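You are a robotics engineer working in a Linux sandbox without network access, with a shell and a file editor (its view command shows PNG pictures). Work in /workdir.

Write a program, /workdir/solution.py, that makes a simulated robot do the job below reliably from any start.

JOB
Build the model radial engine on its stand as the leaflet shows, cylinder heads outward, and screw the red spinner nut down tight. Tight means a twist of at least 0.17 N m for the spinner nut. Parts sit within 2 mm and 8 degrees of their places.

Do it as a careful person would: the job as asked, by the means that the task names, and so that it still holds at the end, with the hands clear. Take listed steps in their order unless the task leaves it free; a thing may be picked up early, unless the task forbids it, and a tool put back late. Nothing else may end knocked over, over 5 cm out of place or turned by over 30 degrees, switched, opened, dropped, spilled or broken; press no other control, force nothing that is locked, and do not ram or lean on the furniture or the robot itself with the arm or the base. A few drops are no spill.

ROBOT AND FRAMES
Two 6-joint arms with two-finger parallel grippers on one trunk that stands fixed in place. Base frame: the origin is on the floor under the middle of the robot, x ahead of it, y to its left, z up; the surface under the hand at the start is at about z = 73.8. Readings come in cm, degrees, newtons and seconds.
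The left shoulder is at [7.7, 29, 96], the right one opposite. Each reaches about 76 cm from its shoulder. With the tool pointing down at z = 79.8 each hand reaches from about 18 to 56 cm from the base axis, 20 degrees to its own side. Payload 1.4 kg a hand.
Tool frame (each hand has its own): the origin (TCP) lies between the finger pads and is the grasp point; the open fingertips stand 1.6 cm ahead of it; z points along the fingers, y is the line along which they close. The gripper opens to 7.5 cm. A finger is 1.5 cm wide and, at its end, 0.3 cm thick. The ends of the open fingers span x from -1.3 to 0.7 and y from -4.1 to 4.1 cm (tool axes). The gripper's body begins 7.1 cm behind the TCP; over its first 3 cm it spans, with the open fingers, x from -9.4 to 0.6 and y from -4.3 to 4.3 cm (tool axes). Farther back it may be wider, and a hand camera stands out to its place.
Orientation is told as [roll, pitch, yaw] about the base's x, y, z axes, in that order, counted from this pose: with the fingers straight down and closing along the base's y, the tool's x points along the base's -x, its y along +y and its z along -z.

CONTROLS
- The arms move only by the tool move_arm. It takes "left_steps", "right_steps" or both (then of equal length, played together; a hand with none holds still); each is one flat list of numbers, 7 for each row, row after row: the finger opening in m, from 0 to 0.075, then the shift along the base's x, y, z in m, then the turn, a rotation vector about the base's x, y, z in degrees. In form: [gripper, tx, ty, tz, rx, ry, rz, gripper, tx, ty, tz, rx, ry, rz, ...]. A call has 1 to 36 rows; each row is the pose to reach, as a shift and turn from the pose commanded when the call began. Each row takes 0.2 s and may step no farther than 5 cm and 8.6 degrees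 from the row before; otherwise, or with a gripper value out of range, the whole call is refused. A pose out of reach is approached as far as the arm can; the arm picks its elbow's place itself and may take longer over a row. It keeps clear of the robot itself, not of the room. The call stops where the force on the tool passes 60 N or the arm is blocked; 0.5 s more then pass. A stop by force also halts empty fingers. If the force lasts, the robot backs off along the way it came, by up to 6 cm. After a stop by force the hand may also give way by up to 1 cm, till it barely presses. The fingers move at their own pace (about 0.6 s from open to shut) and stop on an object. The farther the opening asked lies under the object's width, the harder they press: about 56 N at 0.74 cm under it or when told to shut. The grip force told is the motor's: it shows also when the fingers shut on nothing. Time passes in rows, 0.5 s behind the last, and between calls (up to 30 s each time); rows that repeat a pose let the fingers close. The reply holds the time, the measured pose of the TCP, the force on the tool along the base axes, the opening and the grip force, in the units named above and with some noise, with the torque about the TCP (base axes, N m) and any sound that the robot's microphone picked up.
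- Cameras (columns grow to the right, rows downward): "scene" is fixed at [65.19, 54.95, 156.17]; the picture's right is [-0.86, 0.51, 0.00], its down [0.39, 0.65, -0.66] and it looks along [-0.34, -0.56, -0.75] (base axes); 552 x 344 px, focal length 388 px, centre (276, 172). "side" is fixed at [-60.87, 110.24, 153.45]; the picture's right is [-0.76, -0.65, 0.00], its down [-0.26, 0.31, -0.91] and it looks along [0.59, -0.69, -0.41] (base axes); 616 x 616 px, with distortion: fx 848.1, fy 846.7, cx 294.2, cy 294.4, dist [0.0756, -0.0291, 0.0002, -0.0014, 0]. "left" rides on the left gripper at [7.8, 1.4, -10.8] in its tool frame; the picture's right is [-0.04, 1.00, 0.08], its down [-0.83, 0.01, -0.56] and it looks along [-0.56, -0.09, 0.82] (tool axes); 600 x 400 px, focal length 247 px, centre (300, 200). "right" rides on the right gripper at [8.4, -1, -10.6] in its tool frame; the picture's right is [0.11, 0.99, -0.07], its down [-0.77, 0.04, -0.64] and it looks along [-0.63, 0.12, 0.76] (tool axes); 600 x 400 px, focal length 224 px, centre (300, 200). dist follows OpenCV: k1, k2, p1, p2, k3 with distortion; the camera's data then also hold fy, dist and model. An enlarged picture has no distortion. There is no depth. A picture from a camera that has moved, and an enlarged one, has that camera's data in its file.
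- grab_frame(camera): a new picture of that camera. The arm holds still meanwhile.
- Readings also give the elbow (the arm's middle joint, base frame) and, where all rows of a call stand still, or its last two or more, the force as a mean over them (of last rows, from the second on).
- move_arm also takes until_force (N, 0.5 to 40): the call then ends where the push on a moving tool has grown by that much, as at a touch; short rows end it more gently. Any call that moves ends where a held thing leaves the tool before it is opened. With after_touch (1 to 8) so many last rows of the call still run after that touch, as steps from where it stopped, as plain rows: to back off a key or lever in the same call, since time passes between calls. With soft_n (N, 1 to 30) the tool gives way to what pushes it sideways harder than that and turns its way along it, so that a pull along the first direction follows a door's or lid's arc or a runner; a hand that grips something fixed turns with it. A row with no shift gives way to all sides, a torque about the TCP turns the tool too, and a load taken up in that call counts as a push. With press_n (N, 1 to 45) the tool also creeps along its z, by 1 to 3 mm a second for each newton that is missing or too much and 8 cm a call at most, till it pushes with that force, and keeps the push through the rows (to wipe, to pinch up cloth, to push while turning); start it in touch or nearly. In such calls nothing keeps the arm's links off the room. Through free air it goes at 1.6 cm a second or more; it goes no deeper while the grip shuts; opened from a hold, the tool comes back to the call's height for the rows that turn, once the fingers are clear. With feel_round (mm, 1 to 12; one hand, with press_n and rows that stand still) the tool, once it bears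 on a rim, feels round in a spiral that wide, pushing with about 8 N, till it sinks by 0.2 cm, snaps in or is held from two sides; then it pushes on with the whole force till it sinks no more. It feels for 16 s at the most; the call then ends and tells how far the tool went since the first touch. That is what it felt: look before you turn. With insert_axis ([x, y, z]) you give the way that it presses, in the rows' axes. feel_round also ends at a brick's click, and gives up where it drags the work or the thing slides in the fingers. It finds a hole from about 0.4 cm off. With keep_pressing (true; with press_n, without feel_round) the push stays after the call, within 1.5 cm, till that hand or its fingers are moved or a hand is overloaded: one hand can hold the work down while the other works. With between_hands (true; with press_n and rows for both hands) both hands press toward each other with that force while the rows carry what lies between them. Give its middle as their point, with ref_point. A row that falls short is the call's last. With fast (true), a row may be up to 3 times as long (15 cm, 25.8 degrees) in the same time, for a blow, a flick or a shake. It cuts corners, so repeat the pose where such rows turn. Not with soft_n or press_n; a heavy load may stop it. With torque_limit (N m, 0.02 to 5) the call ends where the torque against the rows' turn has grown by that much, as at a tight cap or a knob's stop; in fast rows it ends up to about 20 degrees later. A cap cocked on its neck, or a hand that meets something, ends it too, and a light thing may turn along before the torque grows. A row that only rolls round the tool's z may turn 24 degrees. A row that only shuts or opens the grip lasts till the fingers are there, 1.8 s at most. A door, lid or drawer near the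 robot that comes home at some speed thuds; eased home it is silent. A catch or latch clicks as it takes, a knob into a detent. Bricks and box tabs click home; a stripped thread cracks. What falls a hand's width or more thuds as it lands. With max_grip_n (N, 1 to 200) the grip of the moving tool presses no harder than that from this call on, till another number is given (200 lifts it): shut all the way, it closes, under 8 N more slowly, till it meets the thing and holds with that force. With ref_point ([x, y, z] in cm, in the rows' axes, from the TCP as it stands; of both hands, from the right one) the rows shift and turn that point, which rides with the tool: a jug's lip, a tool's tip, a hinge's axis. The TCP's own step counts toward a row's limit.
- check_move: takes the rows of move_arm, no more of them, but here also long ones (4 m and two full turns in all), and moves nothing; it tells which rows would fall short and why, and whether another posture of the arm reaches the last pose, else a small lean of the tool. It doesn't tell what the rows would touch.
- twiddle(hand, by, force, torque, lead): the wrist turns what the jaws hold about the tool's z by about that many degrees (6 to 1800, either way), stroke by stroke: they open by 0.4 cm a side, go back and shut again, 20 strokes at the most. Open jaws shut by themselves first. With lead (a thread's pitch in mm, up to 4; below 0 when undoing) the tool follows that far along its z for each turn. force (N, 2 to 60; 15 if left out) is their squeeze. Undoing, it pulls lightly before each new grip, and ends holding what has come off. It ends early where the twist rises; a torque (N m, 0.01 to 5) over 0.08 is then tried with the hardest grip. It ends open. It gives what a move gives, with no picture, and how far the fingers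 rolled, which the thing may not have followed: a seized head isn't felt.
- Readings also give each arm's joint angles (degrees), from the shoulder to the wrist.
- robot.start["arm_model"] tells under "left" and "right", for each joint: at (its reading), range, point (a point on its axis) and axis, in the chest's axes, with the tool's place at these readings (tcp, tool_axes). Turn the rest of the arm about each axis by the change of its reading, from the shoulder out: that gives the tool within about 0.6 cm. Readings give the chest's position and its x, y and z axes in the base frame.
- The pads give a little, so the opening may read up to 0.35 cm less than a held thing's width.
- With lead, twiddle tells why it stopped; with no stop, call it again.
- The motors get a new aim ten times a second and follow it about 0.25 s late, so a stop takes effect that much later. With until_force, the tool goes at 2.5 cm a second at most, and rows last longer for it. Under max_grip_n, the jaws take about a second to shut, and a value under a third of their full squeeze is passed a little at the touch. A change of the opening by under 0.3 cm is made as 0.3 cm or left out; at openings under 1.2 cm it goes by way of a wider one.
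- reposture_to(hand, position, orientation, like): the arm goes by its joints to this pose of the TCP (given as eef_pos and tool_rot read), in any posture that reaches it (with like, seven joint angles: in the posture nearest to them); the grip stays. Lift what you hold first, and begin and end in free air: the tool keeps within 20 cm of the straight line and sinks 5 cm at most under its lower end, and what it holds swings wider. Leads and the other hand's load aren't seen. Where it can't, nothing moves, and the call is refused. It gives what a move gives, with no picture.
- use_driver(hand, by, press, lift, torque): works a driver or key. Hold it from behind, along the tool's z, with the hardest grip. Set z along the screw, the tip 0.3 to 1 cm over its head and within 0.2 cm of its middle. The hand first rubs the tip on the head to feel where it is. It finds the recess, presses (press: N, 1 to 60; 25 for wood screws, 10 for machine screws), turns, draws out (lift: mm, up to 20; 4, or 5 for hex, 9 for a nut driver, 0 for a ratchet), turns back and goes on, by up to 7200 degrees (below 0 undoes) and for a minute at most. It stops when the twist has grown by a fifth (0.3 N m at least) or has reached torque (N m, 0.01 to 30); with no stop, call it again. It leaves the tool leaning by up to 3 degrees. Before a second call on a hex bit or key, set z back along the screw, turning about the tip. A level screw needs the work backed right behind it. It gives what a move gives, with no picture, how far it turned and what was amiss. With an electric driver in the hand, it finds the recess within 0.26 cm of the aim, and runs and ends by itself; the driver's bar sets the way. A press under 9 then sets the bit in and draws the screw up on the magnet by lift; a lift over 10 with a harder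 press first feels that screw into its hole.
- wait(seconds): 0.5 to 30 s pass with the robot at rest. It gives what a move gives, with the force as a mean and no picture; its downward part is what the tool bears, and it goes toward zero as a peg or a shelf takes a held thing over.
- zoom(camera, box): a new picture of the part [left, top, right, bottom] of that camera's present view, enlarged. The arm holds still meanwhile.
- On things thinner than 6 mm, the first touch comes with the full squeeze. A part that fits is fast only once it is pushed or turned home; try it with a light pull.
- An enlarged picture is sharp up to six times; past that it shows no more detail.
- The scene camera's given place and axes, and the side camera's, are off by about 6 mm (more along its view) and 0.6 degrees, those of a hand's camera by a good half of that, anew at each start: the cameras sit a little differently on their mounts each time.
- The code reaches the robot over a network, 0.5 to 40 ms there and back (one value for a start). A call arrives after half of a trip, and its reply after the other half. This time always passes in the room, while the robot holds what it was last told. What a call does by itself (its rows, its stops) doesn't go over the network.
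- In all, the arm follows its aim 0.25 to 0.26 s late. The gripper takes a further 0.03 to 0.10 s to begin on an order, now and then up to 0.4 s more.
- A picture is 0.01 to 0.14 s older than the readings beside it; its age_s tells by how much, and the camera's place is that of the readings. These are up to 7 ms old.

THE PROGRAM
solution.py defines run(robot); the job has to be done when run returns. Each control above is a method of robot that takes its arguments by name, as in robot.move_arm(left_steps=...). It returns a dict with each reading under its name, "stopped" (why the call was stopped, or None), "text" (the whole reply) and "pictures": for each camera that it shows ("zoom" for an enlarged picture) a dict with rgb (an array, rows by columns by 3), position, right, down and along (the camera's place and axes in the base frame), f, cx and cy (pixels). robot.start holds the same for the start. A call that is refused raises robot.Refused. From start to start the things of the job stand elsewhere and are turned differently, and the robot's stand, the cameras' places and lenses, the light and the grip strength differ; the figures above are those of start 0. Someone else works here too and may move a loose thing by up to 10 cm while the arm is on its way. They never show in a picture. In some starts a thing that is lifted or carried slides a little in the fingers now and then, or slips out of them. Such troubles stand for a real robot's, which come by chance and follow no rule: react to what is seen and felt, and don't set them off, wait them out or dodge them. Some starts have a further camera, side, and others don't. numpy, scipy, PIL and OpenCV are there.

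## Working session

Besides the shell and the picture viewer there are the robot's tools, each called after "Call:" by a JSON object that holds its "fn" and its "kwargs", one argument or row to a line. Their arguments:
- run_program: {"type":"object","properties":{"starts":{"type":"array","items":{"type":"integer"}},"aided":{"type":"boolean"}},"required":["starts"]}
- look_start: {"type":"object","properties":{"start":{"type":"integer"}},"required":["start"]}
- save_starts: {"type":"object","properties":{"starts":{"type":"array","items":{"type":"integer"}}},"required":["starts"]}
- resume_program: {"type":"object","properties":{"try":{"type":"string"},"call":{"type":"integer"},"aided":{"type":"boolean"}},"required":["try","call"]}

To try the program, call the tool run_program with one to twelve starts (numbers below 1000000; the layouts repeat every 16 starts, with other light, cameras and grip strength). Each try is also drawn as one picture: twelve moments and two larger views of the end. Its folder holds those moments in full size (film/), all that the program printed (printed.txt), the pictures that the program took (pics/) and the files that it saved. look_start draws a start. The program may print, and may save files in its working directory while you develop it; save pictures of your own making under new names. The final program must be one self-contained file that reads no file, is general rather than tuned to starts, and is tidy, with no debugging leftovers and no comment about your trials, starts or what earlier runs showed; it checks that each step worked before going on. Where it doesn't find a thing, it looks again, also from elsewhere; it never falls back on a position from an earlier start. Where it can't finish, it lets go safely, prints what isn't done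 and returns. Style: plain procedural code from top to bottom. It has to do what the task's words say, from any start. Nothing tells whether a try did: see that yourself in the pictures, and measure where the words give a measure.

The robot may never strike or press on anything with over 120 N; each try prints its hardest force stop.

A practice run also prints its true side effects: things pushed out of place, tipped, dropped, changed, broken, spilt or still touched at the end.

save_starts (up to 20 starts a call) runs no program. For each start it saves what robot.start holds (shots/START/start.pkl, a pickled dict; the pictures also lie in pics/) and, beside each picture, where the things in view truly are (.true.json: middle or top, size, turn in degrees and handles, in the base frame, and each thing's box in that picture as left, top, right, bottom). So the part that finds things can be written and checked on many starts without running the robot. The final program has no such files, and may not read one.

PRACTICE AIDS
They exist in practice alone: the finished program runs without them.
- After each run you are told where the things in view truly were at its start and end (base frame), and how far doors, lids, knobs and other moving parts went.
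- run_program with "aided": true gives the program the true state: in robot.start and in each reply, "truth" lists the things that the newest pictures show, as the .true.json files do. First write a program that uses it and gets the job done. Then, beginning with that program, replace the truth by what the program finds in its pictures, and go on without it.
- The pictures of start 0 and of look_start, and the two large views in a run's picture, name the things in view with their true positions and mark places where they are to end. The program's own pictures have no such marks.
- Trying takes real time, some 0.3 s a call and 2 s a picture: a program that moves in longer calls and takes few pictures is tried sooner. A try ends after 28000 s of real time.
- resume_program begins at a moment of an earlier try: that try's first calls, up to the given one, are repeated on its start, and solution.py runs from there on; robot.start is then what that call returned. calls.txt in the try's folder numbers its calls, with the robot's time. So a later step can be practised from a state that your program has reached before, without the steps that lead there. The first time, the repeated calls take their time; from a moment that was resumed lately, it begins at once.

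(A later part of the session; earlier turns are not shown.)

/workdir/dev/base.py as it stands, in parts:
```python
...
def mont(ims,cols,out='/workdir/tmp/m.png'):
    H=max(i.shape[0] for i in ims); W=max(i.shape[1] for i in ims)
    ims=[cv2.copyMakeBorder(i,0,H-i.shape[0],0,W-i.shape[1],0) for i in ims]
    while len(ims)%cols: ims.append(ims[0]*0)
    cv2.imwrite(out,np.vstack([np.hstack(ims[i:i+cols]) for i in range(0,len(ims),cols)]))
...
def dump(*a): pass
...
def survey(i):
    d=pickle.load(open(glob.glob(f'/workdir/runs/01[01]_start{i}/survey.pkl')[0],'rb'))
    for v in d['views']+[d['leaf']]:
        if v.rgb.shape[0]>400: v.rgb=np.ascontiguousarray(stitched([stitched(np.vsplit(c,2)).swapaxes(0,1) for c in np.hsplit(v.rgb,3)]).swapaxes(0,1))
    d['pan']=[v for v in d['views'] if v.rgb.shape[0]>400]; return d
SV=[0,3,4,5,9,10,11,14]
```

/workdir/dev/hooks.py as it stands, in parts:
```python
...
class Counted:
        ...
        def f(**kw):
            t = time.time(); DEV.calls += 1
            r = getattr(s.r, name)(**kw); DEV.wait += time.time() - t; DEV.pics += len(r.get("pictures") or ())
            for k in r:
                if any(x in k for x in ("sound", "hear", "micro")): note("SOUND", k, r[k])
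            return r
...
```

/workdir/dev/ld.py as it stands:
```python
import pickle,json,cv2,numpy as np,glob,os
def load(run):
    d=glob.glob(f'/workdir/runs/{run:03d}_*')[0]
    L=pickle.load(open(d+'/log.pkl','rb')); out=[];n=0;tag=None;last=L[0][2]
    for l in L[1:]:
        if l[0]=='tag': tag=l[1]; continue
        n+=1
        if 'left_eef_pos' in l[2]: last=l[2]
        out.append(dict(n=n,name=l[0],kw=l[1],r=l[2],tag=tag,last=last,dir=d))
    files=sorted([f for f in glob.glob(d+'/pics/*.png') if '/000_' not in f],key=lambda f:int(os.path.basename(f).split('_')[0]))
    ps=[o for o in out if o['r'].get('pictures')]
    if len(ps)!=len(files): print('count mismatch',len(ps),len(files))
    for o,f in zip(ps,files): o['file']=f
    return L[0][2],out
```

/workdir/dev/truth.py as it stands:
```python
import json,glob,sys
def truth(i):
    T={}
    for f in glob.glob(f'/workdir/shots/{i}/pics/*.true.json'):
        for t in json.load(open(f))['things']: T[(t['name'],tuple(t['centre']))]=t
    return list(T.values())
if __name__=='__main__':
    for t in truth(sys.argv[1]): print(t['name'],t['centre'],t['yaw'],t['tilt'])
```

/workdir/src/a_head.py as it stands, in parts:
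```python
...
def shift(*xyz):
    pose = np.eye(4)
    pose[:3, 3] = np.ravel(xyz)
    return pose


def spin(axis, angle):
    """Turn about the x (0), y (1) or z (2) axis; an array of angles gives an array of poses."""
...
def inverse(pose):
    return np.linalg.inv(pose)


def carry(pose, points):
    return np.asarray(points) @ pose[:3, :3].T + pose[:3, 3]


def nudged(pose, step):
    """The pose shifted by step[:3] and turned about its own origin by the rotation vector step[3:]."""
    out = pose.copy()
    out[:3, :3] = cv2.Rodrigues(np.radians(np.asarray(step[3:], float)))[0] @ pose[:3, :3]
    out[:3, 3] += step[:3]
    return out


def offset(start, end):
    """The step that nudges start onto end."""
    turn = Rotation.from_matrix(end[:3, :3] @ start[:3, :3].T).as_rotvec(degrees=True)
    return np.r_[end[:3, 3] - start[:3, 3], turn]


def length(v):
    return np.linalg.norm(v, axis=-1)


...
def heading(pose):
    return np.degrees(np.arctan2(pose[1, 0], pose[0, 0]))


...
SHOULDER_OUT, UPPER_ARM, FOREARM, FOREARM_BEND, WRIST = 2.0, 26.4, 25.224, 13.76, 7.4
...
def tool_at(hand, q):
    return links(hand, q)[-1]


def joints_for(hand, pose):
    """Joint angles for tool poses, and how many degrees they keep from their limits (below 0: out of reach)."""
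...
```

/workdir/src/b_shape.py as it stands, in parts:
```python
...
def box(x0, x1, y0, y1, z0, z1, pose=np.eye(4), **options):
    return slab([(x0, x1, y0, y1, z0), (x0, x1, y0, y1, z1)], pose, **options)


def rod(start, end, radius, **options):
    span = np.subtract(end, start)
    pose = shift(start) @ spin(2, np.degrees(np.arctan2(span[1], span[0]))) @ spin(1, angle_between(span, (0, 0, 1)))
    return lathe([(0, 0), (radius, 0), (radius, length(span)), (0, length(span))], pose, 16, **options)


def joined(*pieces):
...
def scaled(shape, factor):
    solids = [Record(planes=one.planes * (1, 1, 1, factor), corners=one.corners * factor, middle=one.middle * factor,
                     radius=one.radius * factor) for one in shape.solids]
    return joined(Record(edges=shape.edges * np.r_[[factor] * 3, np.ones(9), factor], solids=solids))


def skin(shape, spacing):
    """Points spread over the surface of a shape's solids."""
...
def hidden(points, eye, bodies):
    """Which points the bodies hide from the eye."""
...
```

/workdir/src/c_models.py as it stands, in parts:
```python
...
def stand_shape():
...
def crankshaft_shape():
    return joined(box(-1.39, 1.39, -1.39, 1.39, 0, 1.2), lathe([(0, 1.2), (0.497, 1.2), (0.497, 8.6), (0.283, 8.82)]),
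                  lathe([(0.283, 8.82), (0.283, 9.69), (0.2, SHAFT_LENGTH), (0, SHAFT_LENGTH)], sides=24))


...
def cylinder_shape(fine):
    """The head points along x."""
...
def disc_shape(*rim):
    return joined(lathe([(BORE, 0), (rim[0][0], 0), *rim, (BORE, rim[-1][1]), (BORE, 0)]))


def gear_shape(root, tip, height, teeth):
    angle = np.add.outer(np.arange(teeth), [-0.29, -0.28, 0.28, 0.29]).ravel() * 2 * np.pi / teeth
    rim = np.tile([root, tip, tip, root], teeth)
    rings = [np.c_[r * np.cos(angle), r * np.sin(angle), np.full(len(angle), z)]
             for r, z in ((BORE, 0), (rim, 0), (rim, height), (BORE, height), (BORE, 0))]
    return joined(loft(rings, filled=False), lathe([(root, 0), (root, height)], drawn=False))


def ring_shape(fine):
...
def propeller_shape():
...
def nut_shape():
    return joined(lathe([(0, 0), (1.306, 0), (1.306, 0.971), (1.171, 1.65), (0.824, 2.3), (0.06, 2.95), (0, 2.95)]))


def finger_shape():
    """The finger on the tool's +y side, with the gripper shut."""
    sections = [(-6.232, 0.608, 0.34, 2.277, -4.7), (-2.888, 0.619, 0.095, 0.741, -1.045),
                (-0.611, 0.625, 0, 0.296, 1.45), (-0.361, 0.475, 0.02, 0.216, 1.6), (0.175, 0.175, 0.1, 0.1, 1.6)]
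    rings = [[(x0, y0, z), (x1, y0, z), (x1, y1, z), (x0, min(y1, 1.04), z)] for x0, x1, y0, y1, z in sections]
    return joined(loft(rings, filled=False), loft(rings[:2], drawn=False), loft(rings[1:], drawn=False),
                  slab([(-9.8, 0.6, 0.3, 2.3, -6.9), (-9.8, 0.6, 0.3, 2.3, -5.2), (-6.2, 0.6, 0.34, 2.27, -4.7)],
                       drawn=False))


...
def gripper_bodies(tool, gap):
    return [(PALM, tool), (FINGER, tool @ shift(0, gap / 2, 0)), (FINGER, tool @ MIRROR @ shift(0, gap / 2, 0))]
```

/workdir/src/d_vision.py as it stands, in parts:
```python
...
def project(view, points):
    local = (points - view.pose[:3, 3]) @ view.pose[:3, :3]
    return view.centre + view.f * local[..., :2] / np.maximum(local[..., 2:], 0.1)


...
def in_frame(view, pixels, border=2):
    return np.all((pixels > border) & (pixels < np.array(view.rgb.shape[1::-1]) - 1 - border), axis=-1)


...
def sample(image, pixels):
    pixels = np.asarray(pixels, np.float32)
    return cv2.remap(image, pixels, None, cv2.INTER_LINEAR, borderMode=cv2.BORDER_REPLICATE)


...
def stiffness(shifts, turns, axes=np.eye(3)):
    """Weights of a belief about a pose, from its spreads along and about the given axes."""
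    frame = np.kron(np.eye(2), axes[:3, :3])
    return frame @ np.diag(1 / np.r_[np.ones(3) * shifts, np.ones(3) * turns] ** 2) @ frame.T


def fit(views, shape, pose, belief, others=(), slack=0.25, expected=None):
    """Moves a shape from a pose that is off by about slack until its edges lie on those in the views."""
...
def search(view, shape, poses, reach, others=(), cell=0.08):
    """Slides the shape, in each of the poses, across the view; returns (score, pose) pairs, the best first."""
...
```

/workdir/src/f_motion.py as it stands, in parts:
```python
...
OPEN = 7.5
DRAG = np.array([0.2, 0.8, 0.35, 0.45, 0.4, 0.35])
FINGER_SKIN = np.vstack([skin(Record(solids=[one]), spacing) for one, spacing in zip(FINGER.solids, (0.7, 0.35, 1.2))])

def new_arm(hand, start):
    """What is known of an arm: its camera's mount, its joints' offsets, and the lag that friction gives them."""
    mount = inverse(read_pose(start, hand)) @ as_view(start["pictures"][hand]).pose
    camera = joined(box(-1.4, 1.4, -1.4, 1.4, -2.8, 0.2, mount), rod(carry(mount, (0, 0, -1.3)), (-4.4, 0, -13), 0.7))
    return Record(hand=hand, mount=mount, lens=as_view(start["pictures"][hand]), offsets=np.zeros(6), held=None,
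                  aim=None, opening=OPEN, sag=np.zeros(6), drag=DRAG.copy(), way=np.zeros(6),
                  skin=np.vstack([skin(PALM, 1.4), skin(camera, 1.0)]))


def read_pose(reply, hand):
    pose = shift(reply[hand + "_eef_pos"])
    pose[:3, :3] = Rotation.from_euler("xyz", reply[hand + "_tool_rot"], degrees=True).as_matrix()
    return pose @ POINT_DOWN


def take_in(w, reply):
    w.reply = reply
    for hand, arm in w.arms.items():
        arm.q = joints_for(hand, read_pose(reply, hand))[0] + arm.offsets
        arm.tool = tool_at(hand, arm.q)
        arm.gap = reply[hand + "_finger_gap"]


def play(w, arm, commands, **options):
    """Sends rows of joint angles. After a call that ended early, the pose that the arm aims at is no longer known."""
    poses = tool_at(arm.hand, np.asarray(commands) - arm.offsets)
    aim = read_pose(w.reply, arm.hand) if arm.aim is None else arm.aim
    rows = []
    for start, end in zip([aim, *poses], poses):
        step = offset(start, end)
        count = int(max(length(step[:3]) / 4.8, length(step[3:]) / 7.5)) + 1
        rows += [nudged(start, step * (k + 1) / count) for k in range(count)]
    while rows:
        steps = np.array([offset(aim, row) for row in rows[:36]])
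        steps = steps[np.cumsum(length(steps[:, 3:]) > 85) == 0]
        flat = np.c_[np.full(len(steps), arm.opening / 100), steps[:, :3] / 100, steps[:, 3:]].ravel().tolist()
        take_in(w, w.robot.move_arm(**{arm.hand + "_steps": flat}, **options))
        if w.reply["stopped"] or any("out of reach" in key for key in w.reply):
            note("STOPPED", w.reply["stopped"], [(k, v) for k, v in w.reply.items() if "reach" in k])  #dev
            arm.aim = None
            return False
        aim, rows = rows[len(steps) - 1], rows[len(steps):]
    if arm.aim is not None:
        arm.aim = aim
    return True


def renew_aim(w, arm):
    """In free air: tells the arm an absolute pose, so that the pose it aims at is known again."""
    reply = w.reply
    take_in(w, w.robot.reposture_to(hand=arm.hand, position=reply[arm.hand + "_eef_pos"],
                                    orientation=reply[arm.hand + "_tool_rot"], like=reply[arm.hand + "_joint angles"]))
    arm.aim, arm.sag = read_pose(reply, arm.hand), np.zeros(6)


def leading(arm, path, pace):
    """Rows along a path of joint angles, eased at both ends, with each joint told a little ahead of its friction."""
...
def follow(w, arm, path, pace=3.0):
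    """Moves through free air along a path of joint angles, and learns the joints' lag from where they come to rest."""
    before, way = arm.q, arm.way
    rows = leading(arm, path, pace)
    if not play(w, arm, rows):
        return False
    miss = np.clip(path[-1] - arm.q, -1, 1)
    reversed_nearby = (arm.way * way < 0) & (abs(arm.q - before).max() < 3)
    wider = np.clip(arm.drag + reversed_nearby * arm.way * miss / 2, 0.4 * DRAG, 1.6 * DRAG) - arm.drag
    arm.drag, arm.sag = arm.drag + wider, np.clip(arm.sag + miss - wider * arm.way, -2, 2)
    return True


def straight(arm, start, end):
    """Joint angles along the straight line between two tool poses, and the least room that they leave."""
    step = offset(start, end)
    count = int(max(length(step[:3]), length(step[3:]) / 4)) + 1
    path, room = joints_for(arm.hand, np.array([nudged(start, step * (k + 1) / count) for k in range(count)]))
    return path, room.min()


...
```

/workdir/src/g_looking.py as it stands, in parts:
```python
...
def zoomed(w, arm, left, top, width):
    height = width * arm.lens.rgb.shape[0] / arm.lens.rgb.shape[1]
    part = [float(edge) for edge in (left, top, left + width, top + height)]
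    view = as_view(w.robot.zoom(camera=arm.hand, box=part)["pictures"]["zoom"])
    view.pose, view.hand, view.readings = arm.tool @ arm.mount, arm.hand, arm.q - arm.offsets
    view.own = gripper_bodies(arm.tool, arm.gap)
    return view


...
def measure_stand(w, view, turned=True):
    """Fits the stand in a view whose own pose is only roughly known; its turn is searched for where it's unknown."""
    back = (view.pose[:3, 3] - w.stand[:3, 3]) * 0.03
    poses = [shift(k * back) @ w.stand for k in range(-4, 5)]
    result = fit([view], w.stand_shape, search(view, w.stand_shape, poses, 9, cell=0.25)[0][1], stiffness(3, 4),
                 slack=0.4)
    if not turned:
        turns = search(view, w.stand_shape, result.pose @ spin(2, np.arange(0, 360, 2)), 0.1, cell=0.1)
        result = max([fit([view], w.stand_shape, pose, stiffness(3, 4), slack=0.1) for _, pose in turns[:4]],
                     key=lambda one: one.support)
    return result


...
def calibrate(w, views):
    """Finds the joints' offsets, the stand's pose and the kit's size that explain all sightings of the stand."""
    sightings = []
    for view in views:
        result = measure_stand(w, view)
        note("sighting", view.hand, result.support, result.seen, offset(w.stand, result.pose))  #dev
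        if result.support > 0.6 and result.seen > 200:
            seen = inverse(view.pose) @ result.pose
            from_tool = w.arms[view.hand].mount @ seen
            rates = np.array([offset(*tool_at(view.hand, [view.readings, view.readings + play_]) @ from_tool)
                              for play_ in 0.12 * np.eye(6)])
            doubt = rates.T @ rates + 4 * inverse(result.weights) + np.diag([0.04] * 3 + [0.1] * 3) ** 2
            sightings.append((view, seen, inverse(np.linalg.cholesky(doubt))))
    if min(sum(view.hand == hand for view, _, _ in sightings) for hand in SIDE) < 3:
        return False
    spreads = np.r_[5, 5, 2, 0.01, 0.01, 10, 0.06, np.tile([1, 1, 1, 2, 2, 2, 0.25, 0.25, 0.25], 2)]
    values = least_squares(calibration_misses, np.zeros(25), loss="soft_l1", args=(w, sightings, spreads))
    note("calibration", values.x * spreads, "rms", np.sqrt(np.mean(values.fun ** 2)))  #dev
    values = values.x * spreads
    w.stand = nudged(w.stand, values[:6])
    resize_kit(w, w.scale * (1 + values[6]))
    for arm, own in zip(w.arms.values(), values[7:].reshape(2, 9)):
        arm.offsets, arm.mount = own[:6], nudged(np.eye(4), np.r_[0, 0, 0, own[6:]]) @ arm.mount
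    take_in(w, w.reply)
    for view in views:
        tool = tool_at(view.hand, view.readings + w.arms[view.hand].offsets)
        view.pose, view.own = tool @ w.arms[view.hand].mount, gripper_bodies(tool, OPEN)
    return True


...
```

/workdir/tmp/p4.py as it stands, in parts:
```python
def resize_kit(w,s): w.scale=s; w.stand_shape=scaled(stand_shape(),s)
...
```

```bash
cd /workdir && python - <<'E'
s=open('src/f_motion.py').read()
s=s.replace('''DRAG = np.array([0.2, 0.8, 0.35, 0.45, 0.4, 0.35])
''','''DRAG = np.array([0.38, 0.7, 0.4, 0.5, 0.55, 0.38])
BACKLASH = np.array([0.12, 0.04, 0, 0, 0.1, 0.04])
LEVERS = np.array([[0, 1, 0, 0, 0, 0], [0, 0.8, 1, 0, 0, 0], [0, 0.3, 0.35, 1, 0, 0], [0, 0, 0, 0, 1, 0]])
''')
s=s.replace("its joints' offsets,","its joints' errors,").replace("offsets=np.zeros(6)","errors=np.zeros(12)")
s=s.replace('''def take_in(w, reply):''','''def misreading(errors, q):
    """How far the joints truly are from their readings: a fixed offset each, and a bend under the arm's weight."""
    slopes = np.concatenate([np.cumsum(q[..., 1:4], -1), q[..., 4:5]], -1) - (0, FOREARM_BEND, 0, 90)
    return errors[:6] + errors[6:12] * (np.sin(np.radians(slopes)) @ LEVERS)


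def take_in(w, reply):''')
s=s.replace('''        arm.q = joints_for(hand, read_pose(reply, hand))[0] + arm.offsets
''','''        arm.readings = joints_for(hand, read_pose(reply, hand))[0] - BACKLASH * arm.way
        arm.q = arm.readings + misreading(arm.errors, arm.readings)
''')
s=s.replace("np.asarray(commands) - arm.offsets)","commands - misreading(arm.errors, np.array(commands)))")
a=s.index("    before, way = arm.q, arm.way"); b=s.index("def straight")
s=s[:a]+'''    if not play(w, arm, leading(arm, path, pace)):
        return False
    miss = np.clip(path[-1] - arm.q, -0.8, 0.8)
    arm.sag = np.clip(arm.sag + 0.35 * miss, -1.5, 1.5)
    arm.drag = np.clip(arm.drag + 0.08 * arm.way * miss, 0.4 * DRAG, 2.5 * DRAG)
    return True


'''+s[b:]
s=s.replace("    arm.aim, arm.sag = read_pose(reply, arm.hand), np.zeros(6)","    arm.aim = read_pose(reply, arm.hand)")
open('src/f_motion.py','w').write(s)
s=open('src/g_looking.py').read()
s=s.replace("arm.q - arm.offsets","arm.readings")
a=s.index("    spreads = np.r_[5, 5")
s=s[:a]+'''    spreads = np.r_[5, 5, 2, 0.01, 0.01, 10, 0.06, np.tile([1, 1, 1, 2, 2, 2] + [0.5] * 6 + [0.2] * 3, 2)]
    values = least_squares(calibration_misses, 0 * spreads, loss="soft_l1", max_nfev=12, args=(w, sightings, spreads))
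    note("calibration", values.x * spreads, "rms", np.sqrt(np.mean(values.fun ** 2)))  #dev
    values = values.x * spreads
    w.stand = nudged(w.stand, values[:6])
    resize_kit(w, w.scale * (1 + values[6]))
    for arm, own in zip(w.arms.values(), values[7:].reshape(2, -1)):
        arm.errors, arm.mount = own[:12], nudged(np.eye(4), np.r_[0, 0, 0, own[12:]]) @ arm.mount
    take_in(w, w.reply)
    for view in views:
        tool = tool_at(view.hand, view.readings + misreading(w.arms[view.hand].errors, view.readings))
        view.pose, view.own = tool @ w.arms[view.hand].mount, gripper_bodies(tool, OPEN)
    return True


def calibration_misses(unknowns, w, sightings, spreads):
    values = unknowns * spreads
    stand, misses = nudged(w.stand, values[:6]), [unknowns]
    for hand, own in zip(w.arms, values[7:].reshape(2, -1)):
        readings, seen, weights = map(np.array, zip(*[(view.readings, *rest) for view, *rest in sightings
                                                      if view.hand == hand]))
        seen[:, :3, 3] *= 1 + values[6]
        mount = nudged(np.eye(4), np.r_[0, 0, 0, own[12:]]) @ w.arms[hand].mount
        steps = offset(stand, tool_at(hand, readings + misreading(own, readings)) @ mount @ seen)
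        misses.append((weights @ steps[:, :, None]).ravel())
    return np.concatenate(misses)
'''
s=s.replace("Finds the joints' offsets,","Finds the joints' errors,").replace("np.arange(0, 360, 2)), 0.1","np.arange(0, 40, 1.5)), 0.1")
open('src/g_looking.py','w').write(s)
s=open('src/a_head.py').read()
s=s.replace('''    turn = Rotation.from_matrix(end[:3, :3] @ start[:3, :3].T).as_rotvec(degrees=True)
    return np.r_[end[:3, 3] - start[:3, 3], turn]''','''    turn = Rotation.from_matrix(end[..., :3, :3] @ start[..., :3, :3].swapaxes(-1, -2)).as_rotvec(degrees=True)
    return np.concatenate([end[..., :3, 3] - start[..., :3, 3], turn], -1)''')
open('src/a_head.py','w').write(s)
s=open('src/c_models.py').read()
s=s.replace('''def finger_shape():''','''def resize_kit(w, scale):
    """Describes the stand and each kind of part, in the leaflet's order, at the given size.

    period: the turn after which a part looks the same (0: round); tooth: the same for its fine shape;
    rests: turns about its x axis at which it can lie; colour: against a board of (100, 100, 100)."""
    table = [
        ("crankshaft", crankshaft_shape(), None, 90, 0, (0, 97), (85, 88, 100)),
        ("cylinder", cylinder_shape(False), cylinder_shape(True), 360, 0, (0, 75, -75, 105, -105, 180), (25, 27, 30)),
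        ("brass gear", disc_shape((2.87, 1.3)), gear_shape(2.815, 2.91, 1.3, 44), 0, 360 / 44, (0,), (95, 70, 15)),
        ("ignition ring", ring_shape(False), ring_shape(True), 0, 20, (0, 180), (70, 38, 18)),
        ("gear cover", disc_shape((2.7, 0.89), (1.9, 1.4)), None, 0, 0, (0, 180), (68, 78, 95)),
        ("steel gear", disc_shape((1.66, 1.1)), gear_shape(1.606, 1.705, 1.1, 26), 0, 360 / 26, (0, 90), (75, 80, 92)),
        ("nose case", disc_shape((2.0, 0.89), (1.2, 1.4)), None, 0, 0, (0, 180, 90), (40, 62, 110)),
        ("spacer", disc_shape((1.1, 1.1)), None, 0, 0, (0, 90), (25, 27, 30)),
        ("propeller", propeller_shape(), None, 180, 0, (0,), (100, 70, 45)),
        ("spinner nut", nut_shape(), None, 0, 0, (0, 100), (90, 25, 25))]
    w.scale, w.stand_shape, w.kinds = scale, scaled(stand_shape(), scale), {}
    for name, rough, fine, period, tooth, rests, colour in table:
        shape = scaled(rough, scale)
        w.kinds[name] = Record(name=name, shape=shape, fine=scaled(fine, scale) if fine else shape, period=period,
                               tooth=tooth, rests=[resting(shape, spin(0, angle)) for angle in rests],
                               colour=np.array(colour), skin=skin(shape, 0.7))


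def resting(shape, pose, floor=0.0):
    """The pose raised or lowered so that the shape touches the floor."""
    return shift(0, 0, floor - carry(pose, shape.hull.corners)[:, 2].min()) @ pose


def finger_shape():''')
open('src/c_models.py','w').write(s)
E
cat > src/h_finding.py <<'E'


# ---------------------------------------------------------------- finding the board, the leaflet and the parts

BOARD_THICKNESS, PLAN_CELL = 0.85, 0.25
TRUNK = joined(box(-10, 14, -43, 43, 81, 89.5), rod((0, 0, 89), (0, 0, 160), 5))


def plan_view(w, views, height, bodies):
    """The table seen from above, as the views agree on it, with the board's colour made (100, 100, 100)."""
    x, y = np.mgrid[-34:34:PLAN_CELL, -58:58:PLAN_CELL]
    points = np.dstack([x, y, np.full(x.shape, height)]) + w.stand[:3, 3]
    coarse, layers = points[1::4, 1::4], []
    for view in views:
        pixels = project(view, points)
        covered = hidden(coarse.reshape(-1, 3), view.pose[:3, 3], view.own + bodies).reshape(coarse.shape[:2])
        shown = in_frame(view, pixels) & ~np.kron(ndimage.binary_dilation(covered), np.ones((4, 4), bool))
        layer = sample(cv2.blur(view.rgb, (3, 3)), pixels).astype(np.float32)
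        board = shown & (np.hypot((x + 3) / 12, y / 32) < 1)
        if board.sum() > 500:
            layers.append(np.where(shown[..., None], layer * 100 / (np.median(layer[board], 0) + 1), np.inf))
    layers = np.sort(layers, 0)
    count = np.isfinite(layers).sum(0)
    image = np.take_along_axis(layers, np.array([(count - 1) // 2, count // 2]), 0).mean(0)
    return Record(points=points, shown=count[..., 0] > 0, image=np.where(count > 0, image, 100))


def find_board(w, plan):
    """The board's pose and edges: the rectangle round the stand along which the brightness drops most."""
    light = np.where(plan.shown, np.minimum(plan.image.mean(2), 100), np.nan).astype(np.float32)
    x, y = np.arange(-26, 22, 0.2), np.arange(-50, 50, 0.2)
    grid, found = np.dstack([*np.meshgrid(x, y, indexing="ij"), np.zeros((len(x), len(y)))]), []
    for turn in np.arange(-35, 35, 0.4):
        pose = shift(w.stand[:3, 3]) @ spin(2, turn)
        image = sample(light, (carry(pose, grid) - plan.points[0, 0])[..., 1::-1] / PLAN_CELL)
        total, edges = 0, []
        for places, strip in ((x, image[:, abs(y) < 35]), (y, image[abs(x + 3) < 13].T)):
            rise = np.nan_to_num(np.clip(strip[2:] - strip[:-2], -30, 30)).mean(1)
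            for side in (-1, 1):
                drop = -side * rise * (side * places[1:-1] > 0.4 * places.max())
                total, edges = total + drop.max() * strip.shape[1], edges + [places[1 + drop.argmax()]]
        found.append((total, pose, edges))
    return max(found, key=lambda one: one[0])[1:]


def find_leaflet(w, views):
    """The leaflet leans back behind the board."""
    table, found = w.stand[:3, 3] - (0, 0, BOARD_THICKNESS), []
    for size in (0.94, 1.0, 1.06):
        shape = scaled(joined(box(0, 0.2, -21.3, 21.3, 0.4, 30.7, spin(1, 30))), size)
        for view in views:
            poses = [shift(table + (back, 0, 0)) @ spin(2, heading(w.board) + turn)
                     for back, turn in product((12, 17, 22, 27), range(-16, 17, 4))]
            found += [(score, shape, pose) for score, pose in search(view, shape, poses, 14, cell=0.5)[:1]]
    return found


def floor_at(w, point):
    x, y, _ = carry(inverse(w.board), point)
    return w.stand[2, 3] - BOARD_THICKNESS * (not (w.edges[0] < x < w.edges[1] and w.edges[2] < y < w.edges[3]))
E
cat > tmp/t7.py <<'E'
exec(open('/workdir/dev/base.py').read())
os.makedirs('data',exist_ok=True)
for i in SV+[1]:
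    d=survey(i) if i!=1 else pickle.load(open('runs/012_start1/survey.pkl','rb')); w=d['w']; prev={}
    for a in w.arms.values(): a.errors=np.zeros(12)
    for v in d['views']:
        way=np.sign(v.readings-prev.get(v.hand,v.readings)); prev[v.hand]=v.readings; v.readings=v.readings-BACKLASH*way
    note=lambda *a:None
    t=time.time(); resize_kit(w,w.scale); t1=time.time(); calibrate(w,d['views']); t2=time.time()
    pan=[v for v in d['views'] if v.rgb.shape[0]>400]
    plan=plan_view(w,pan,0,[(w.stand_shape,w.stand)]); t3=time.time(); w.board,w.edges=find_board(w,plan); t4=time.time()
    tr=[t for t in truth(i) if 'stand' in t['name']][0]
    print(i,w.stand[:3,3]+(0,0,3*w.scale)-tr['centre'],round(w.scale*19.4-tr['size'][0],2),round(heading(w.board),1),np.array(w.edges),np.diff([t,t1,t2,t3,t4]).round(1))
    vs=[pan[k] for k in (1,3,4,7)]+d['scene'][-1:]
    F=sorted(find_leaflet(w,vs),key=lambda f:-f[0]); print('    ',[(round(float(f[0]),2),round(f[1].hull.radius.item()/26.2,2),(f[2][:3,3]-w.stand[:3,3]).round().tolist(),round(heading(f[2]))) for f in F[:4]],round(time.time()-t4,1))
    pickle.dump(dict(w=w,pan=pan,views=d['views'],scene=d['scene'][-1]),open(f'data/s{i}.pkl','wb'))
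E
python tmp/t7.py
```

```text
0 [ 0.686 -0.411  0.102] -0.06 7.0 [-19.4  12.2 -41.6  37.8] [0.2 1.3 0.1 0.4]
     [(0.44, 1.0, [17.0, 3.0, -4.0], 11), (0.42, 1.06, [16.0, 2.0, -3.0], 11), (0.39, 0.94, [14.0, 0.0, 2.0], 11), (0.37, 1.0, [16.0, 3.0, -0.0], 7)] 0.6
3 [-0.508 -1.469 -0.182] -0.12 -15.4 [-17.2  12.8 -32.8  43. ] [0.3 1.5 0.1 0.4]
     [(0.47, 1.06, [21.0, 1.0, -3.0], -7), (0.44, 1.06, [21.0, -1.0, -2.0], -7), (0.43, 0.94, [17.0, 0.0, 0.0], -7), (0.42, 1.06, [17.0, 0.0, -1.0], -7)] 0.6
4 [-0.127 -0.541 -0.273] -0.08 9.0 [-18.6  11.4 -37.6  37.8] [0.3 1.5 0.1 0.4]
     [(0.44, 1.06, [21.0, -0.0, -3.0], 1), (0.41, 1.0, [26.0, 2.0, -5.0], 1), (0.4, 1.0, [17.0, 0.0, -1.0], 1), (0.39, 1.0, [17.0, -0.0, -0.0], 1)] 0.6
5 [-0.51   0.597 -0.31 ] -0.07 -4.2 [-19.4  10.4 -35.   39.8] [0.3 1.5 0.1 0.4]
     [(0.48, 1.06, [14.0, 2.0, -4.0], -4), (0.45, 1.0, [15.0, 1.0, -4.0], -4), (0.43, 1.06, [15.0, 6.0, -3.0], -8), (0.4, 0.94, [16.0, 9.0, -3.0], -8)] 0.6
9 [ 0.551  0.031 -0.264] -0.07 -6.2 [-18.8  12.2 -37.2  40.2] [0.3 1.5 0.1 0.4]
     [(0.5, 1.0, [21.0, -3.0, -3.0], 2), (0.41, 0.94, [18.0, 1.0, 3.0], -2), (0.41, 1.06, [22.0, 15.0, -8.0], -6), (0.4, 1.0, [25.0, 13.0, -10.0], -6)] 0.7
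10 [ 0.053 -0.218 -0.11 ] -0.02 -6.6 [-16.   14.4 -37.   39. ] [0.2 1.5 0.1 0.4]
     [(0.44, 1.0, [19.0, -6.0, -2.0], -3), (0.4, 0.94, [18.0, -1.0, 3.0], -11), (0.37, 1.06, [21.0, -5.0, -2.0], -7), (0.36, 1.06, [21.0, -5.0, -3.0], -7)] 0.6
11 [-0.661  0.271 -0.402] 0.04 -0.6 [-18.2  13.6 -38.4  41.8] [0.2 1.5 0.1 0.4]
     [(0.43, 0.94, [18.0, -4.0, 2.0], 3), (0.41, 1.0, [17.0, -3.0, 3.0], 3), (0.36, 0.94, [25.0, -0.0, -8.0], -1), (0.36, 1.06, [21.0, -4.0, -5.0], -1)] 0.6
14 [ 0.994  0.095 -0.41 ] -0.01 -6.2 [-18.6  11.8 -38.   38.6] [0.2 1.5 0.1 0.4]
     [(0.44, 1.06, [26.0, -1.0, -6.0], -14), (0.41, 1.06, [17.0, -1.0, 0.0], -14), (0.4, 1.0, [21.0, -1.0, -3.0], -14), (0.4, 1.0, [17.0, -3.0, 0.0], -14)] 0.7
1 [ 0.669  0.211 -0.302] -0.03 -5.0 [-16.6  13.  -36.2  38.2] [0.3 1.5 0.1 0.4]
     [(0.43, 1.06, [20.0, 2.0, -3.0], -9), (0.43, 0.94, [16.0, 3.0, 2.0], -9), (0.4, 1.0, [18.0, 1.0, -1.0], -9), (0.4, 1.06, [20.0, -2.0, -3.0], -5)] 0.7
```

```bash
cd /workdir && python - <<'E'
s=open('src/h_finding.py').read()
s=s.replace('''    points = np.dstack([x, y, np.full(x.shape, height)]) + w.stand[:3, 3]
''','''    points = carry(w.board, np.dstack([x, y, np.full(x.shape, height)]))
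''').replace("return Record(points=points, shown","return Record(x=x, y=y, points=points, shown")
s=s.replace('''def find_board(w, plan):
    """The board's pose and edges: the rectangle round the stand along which the brightness drops most."""
''','''def find_board(w, views):
    """The board's pose and edges: the rectangle round the stand along which the brightness drops most."""
    w.board = shift(w.stand[:3, 3])
    plan = plan_view(w, views, 0, [(w.stand_shape, w.stand)])
''').replace("    return max(found, key=lambda one: one[0])[1:]","    _, w.board, w.edges = max(found, key=lambda one: one[0])")
a=s.index("def find_leaflet"); b=s.index("def floor_at")
s=s[:a]+'''def levelled(view, shape, pose, height):
    """The pose slid along the line of sight to a given height."""
    line = carry(pose, shape.hull.middle) - view.pose[:3, 3]
    return shift(line * (height - pose[2, 3]) / line[2]) @ pose


def find_leaflet(w, views):
    """The leaflet, which leans back behind the board, as a body."""
    found = []
    for size, view in product((0.95, 1.0, 1.05), views):
        shape = scaled(joined(box(0, 0.2, -21.3, 21.3, 0.4, 30.7, spin(1, 30))), size)
        poses = [w.board @ shift(back, 0, -BOARD_THICKNESS) @ spin(2, turn)
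                 for back, turn in product((13, 18, 23), range(-15, 16, 5))]
        score, pose = search(view, shape, poses, 14, cell=0.5)[0]
        found.append((score, shape, levelled(view, shape, pose, poses[0][2, 3])))
    fits = [(fit(views, shape, pose, stiffness((3, 3, 0.3), (0.5, 0.5, 5)), slack=1.0), shape)
            for _, shape, pose in sorted(found, key=lambda one: -one[0])[:4]]
    note("leaflet", [(round(r.support, 2).item(), r.pose[:3, 3], round(heading(r.pose))) for r, _ in fits])  #dev
    result, shape = max(fits, key=lambda one: one[0].support)
    return (shape, result.pose) if result.support > 0.3 else None


'''+s[b:]+'''

def standing_out(w, plan):
    """How much each place in a plan view differs from the bare board or table."""
    tones = np.sqrt(plan.image + 4).astype(np.float32)
    within = (plan.y[0] > w.edges[2]) & (plan.y[0] < w.edges[3])
    tones[:, within] -= np.median(tones[:, within], 1, keepdims=True)
    tones[:, ~within] -= np.median(tones[plan.x[:, 0] > w.edges[0]][:, ~within], 0)
    tones -= (cv2.medianBlur(np.clip(tones * 20 + 128, 0, 255).astype(np.uint8), 61) - 128.0) / 20
    contrast = length(tones - 0.5 * tones.mean(2, keepdims=True))
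    return np.minimum(contrast, 2.5) * plan.shown * (plan.x > w.edges[0] - 7) * (plan.x < w.edges[1] + 10)
'''
open('src/h_finding.py','w').write(s)
E
cat > tmp/t8.py <<'E'
exec(open('/workdir/dev/base.py').read())
ims=[]; np.set_printoptions(precision=1)
for i in SV+[1]:
    d=pickle.load(open(f'data/s{i}.pkl','rb')); w=d['w']; pan=d['pan']; t=time.time()
    small=[Record(rgb=cv2.resize(v.rgb,None,fx=1/4,fy=1/4,interpolation=cv2.INTER_AREA),pose=v.pose,f=v.f/4,centre=(v.centre+.5)/4-.5,own=v.own) for v in pan]
    w.leaflet=find_leaflet(w,small); t1=time.time()
    plan=plan_view(w,pan,.6,[(w.stand_shape,w.stand),w.leaflet]); s=standing_out(w,plan)
    ims.append(cv2.cvtColor(cv2.resize((s*100).astype('uint8')[::-1,::-1],None,fx=1.3,fy=1.3),cv2.COLOR_GRAY2BGR)); print(round(t1-t,1),round(time.time()-t1,1))
    pickle.dump(d,open(f'data/s{i}.pkl','wb'))
mont(ims,3)
E
rm -f tmp/m.png; python tmp/t8.py
```

```text
leaflet [(0.77, array([63.8,  1.9, 74.7]), 9), (0.91, array([64.5,  1.7, 73.9]), 10), (0.74, array([64.4,  0.4, 74.2]), 9), (0.76, array([64.2,  0.8, 74.5]), 10)]
0.9 0.2
leaflet [(0.82, array([ 63.9, -23. ,  74.9]), -9), (0.69, array([ 64.2, -24.1,  74.6]), -7), (0.66, array([ 65.1, -21.6,  74.2]), -9), (0.77, array([ 63.9, -23. ,  75. ]), -7)]
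0.9 0.2
leaflet [(0.54, array([61.5,  1.5, 73. ]), -4), (0.71, array([62.7,  3.3, 73.2]), 1), (0.37, array([55.7, -3.7, 72.5]), 1), (0.9, array([62.9,  2.2, 73. ]), 1)]
0.9 0.1
leaflet [(0.56, array([68.3,  3.5, 72.6]), -2), (0.53, array([67.1,  2. , 73.2]), -3), (0.48, array([66.9,  1.2, 73.2]), -4), (0.81, array([68.2, -4.8, 73.6]), -5)]
0.8 0.1
leaflet [(0.34, array([60.7, -9.4, 73.2]), -1), (0.38, array([60.5, -9. , 73.5]), -3), (0.74, array([ 70. , -22.5,  73.4]), 0), (0.88, array([ 70.4, -21.4,  73.2]), 1)]
0.8 0.1
leaflet [(0.74, array([66.5, -8.4, 74.3]), -7), (0.68, array([66.4, -8.6, 74.3]), -6), (0.9, array([66.7, -7.3, 74.2]), -7), (0.55, array([63.3, -8.2, 73.6]), -9)]
0.9 0.1
leaflet [(0.44, array([71.5, -7.7, 73.5]), 13), (0.58, array([69.4, -4.8, 73.6]), -1), (0.6, array([69.5, -3.6, 73.5]), -1), (0.68, array([70.7, -1.8, 72.5]), -3)]
0.8 0.1
leaflet [(0.82, array([57.4, -7.2, 74.5]), -15), (0.93, array([57.7, -6.3, 74.5]), -15), (0.93, array([57.7, -6.3, 74.5]), -15), (0.44, array([55.8, -9.1, 75.1]), -19)]
0.8 0.1
leaflet [(0.71, array([ 60.3, -10.7,  74.3]), -7), (0.76, array([59.8, -9.6, 74.9]), -7), (0.92, array([60.6, -9.5, 74.3]), -7), (0.71, array([ 60.3, -10.7,  74.4]), -7)]
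0.8 0.1
```

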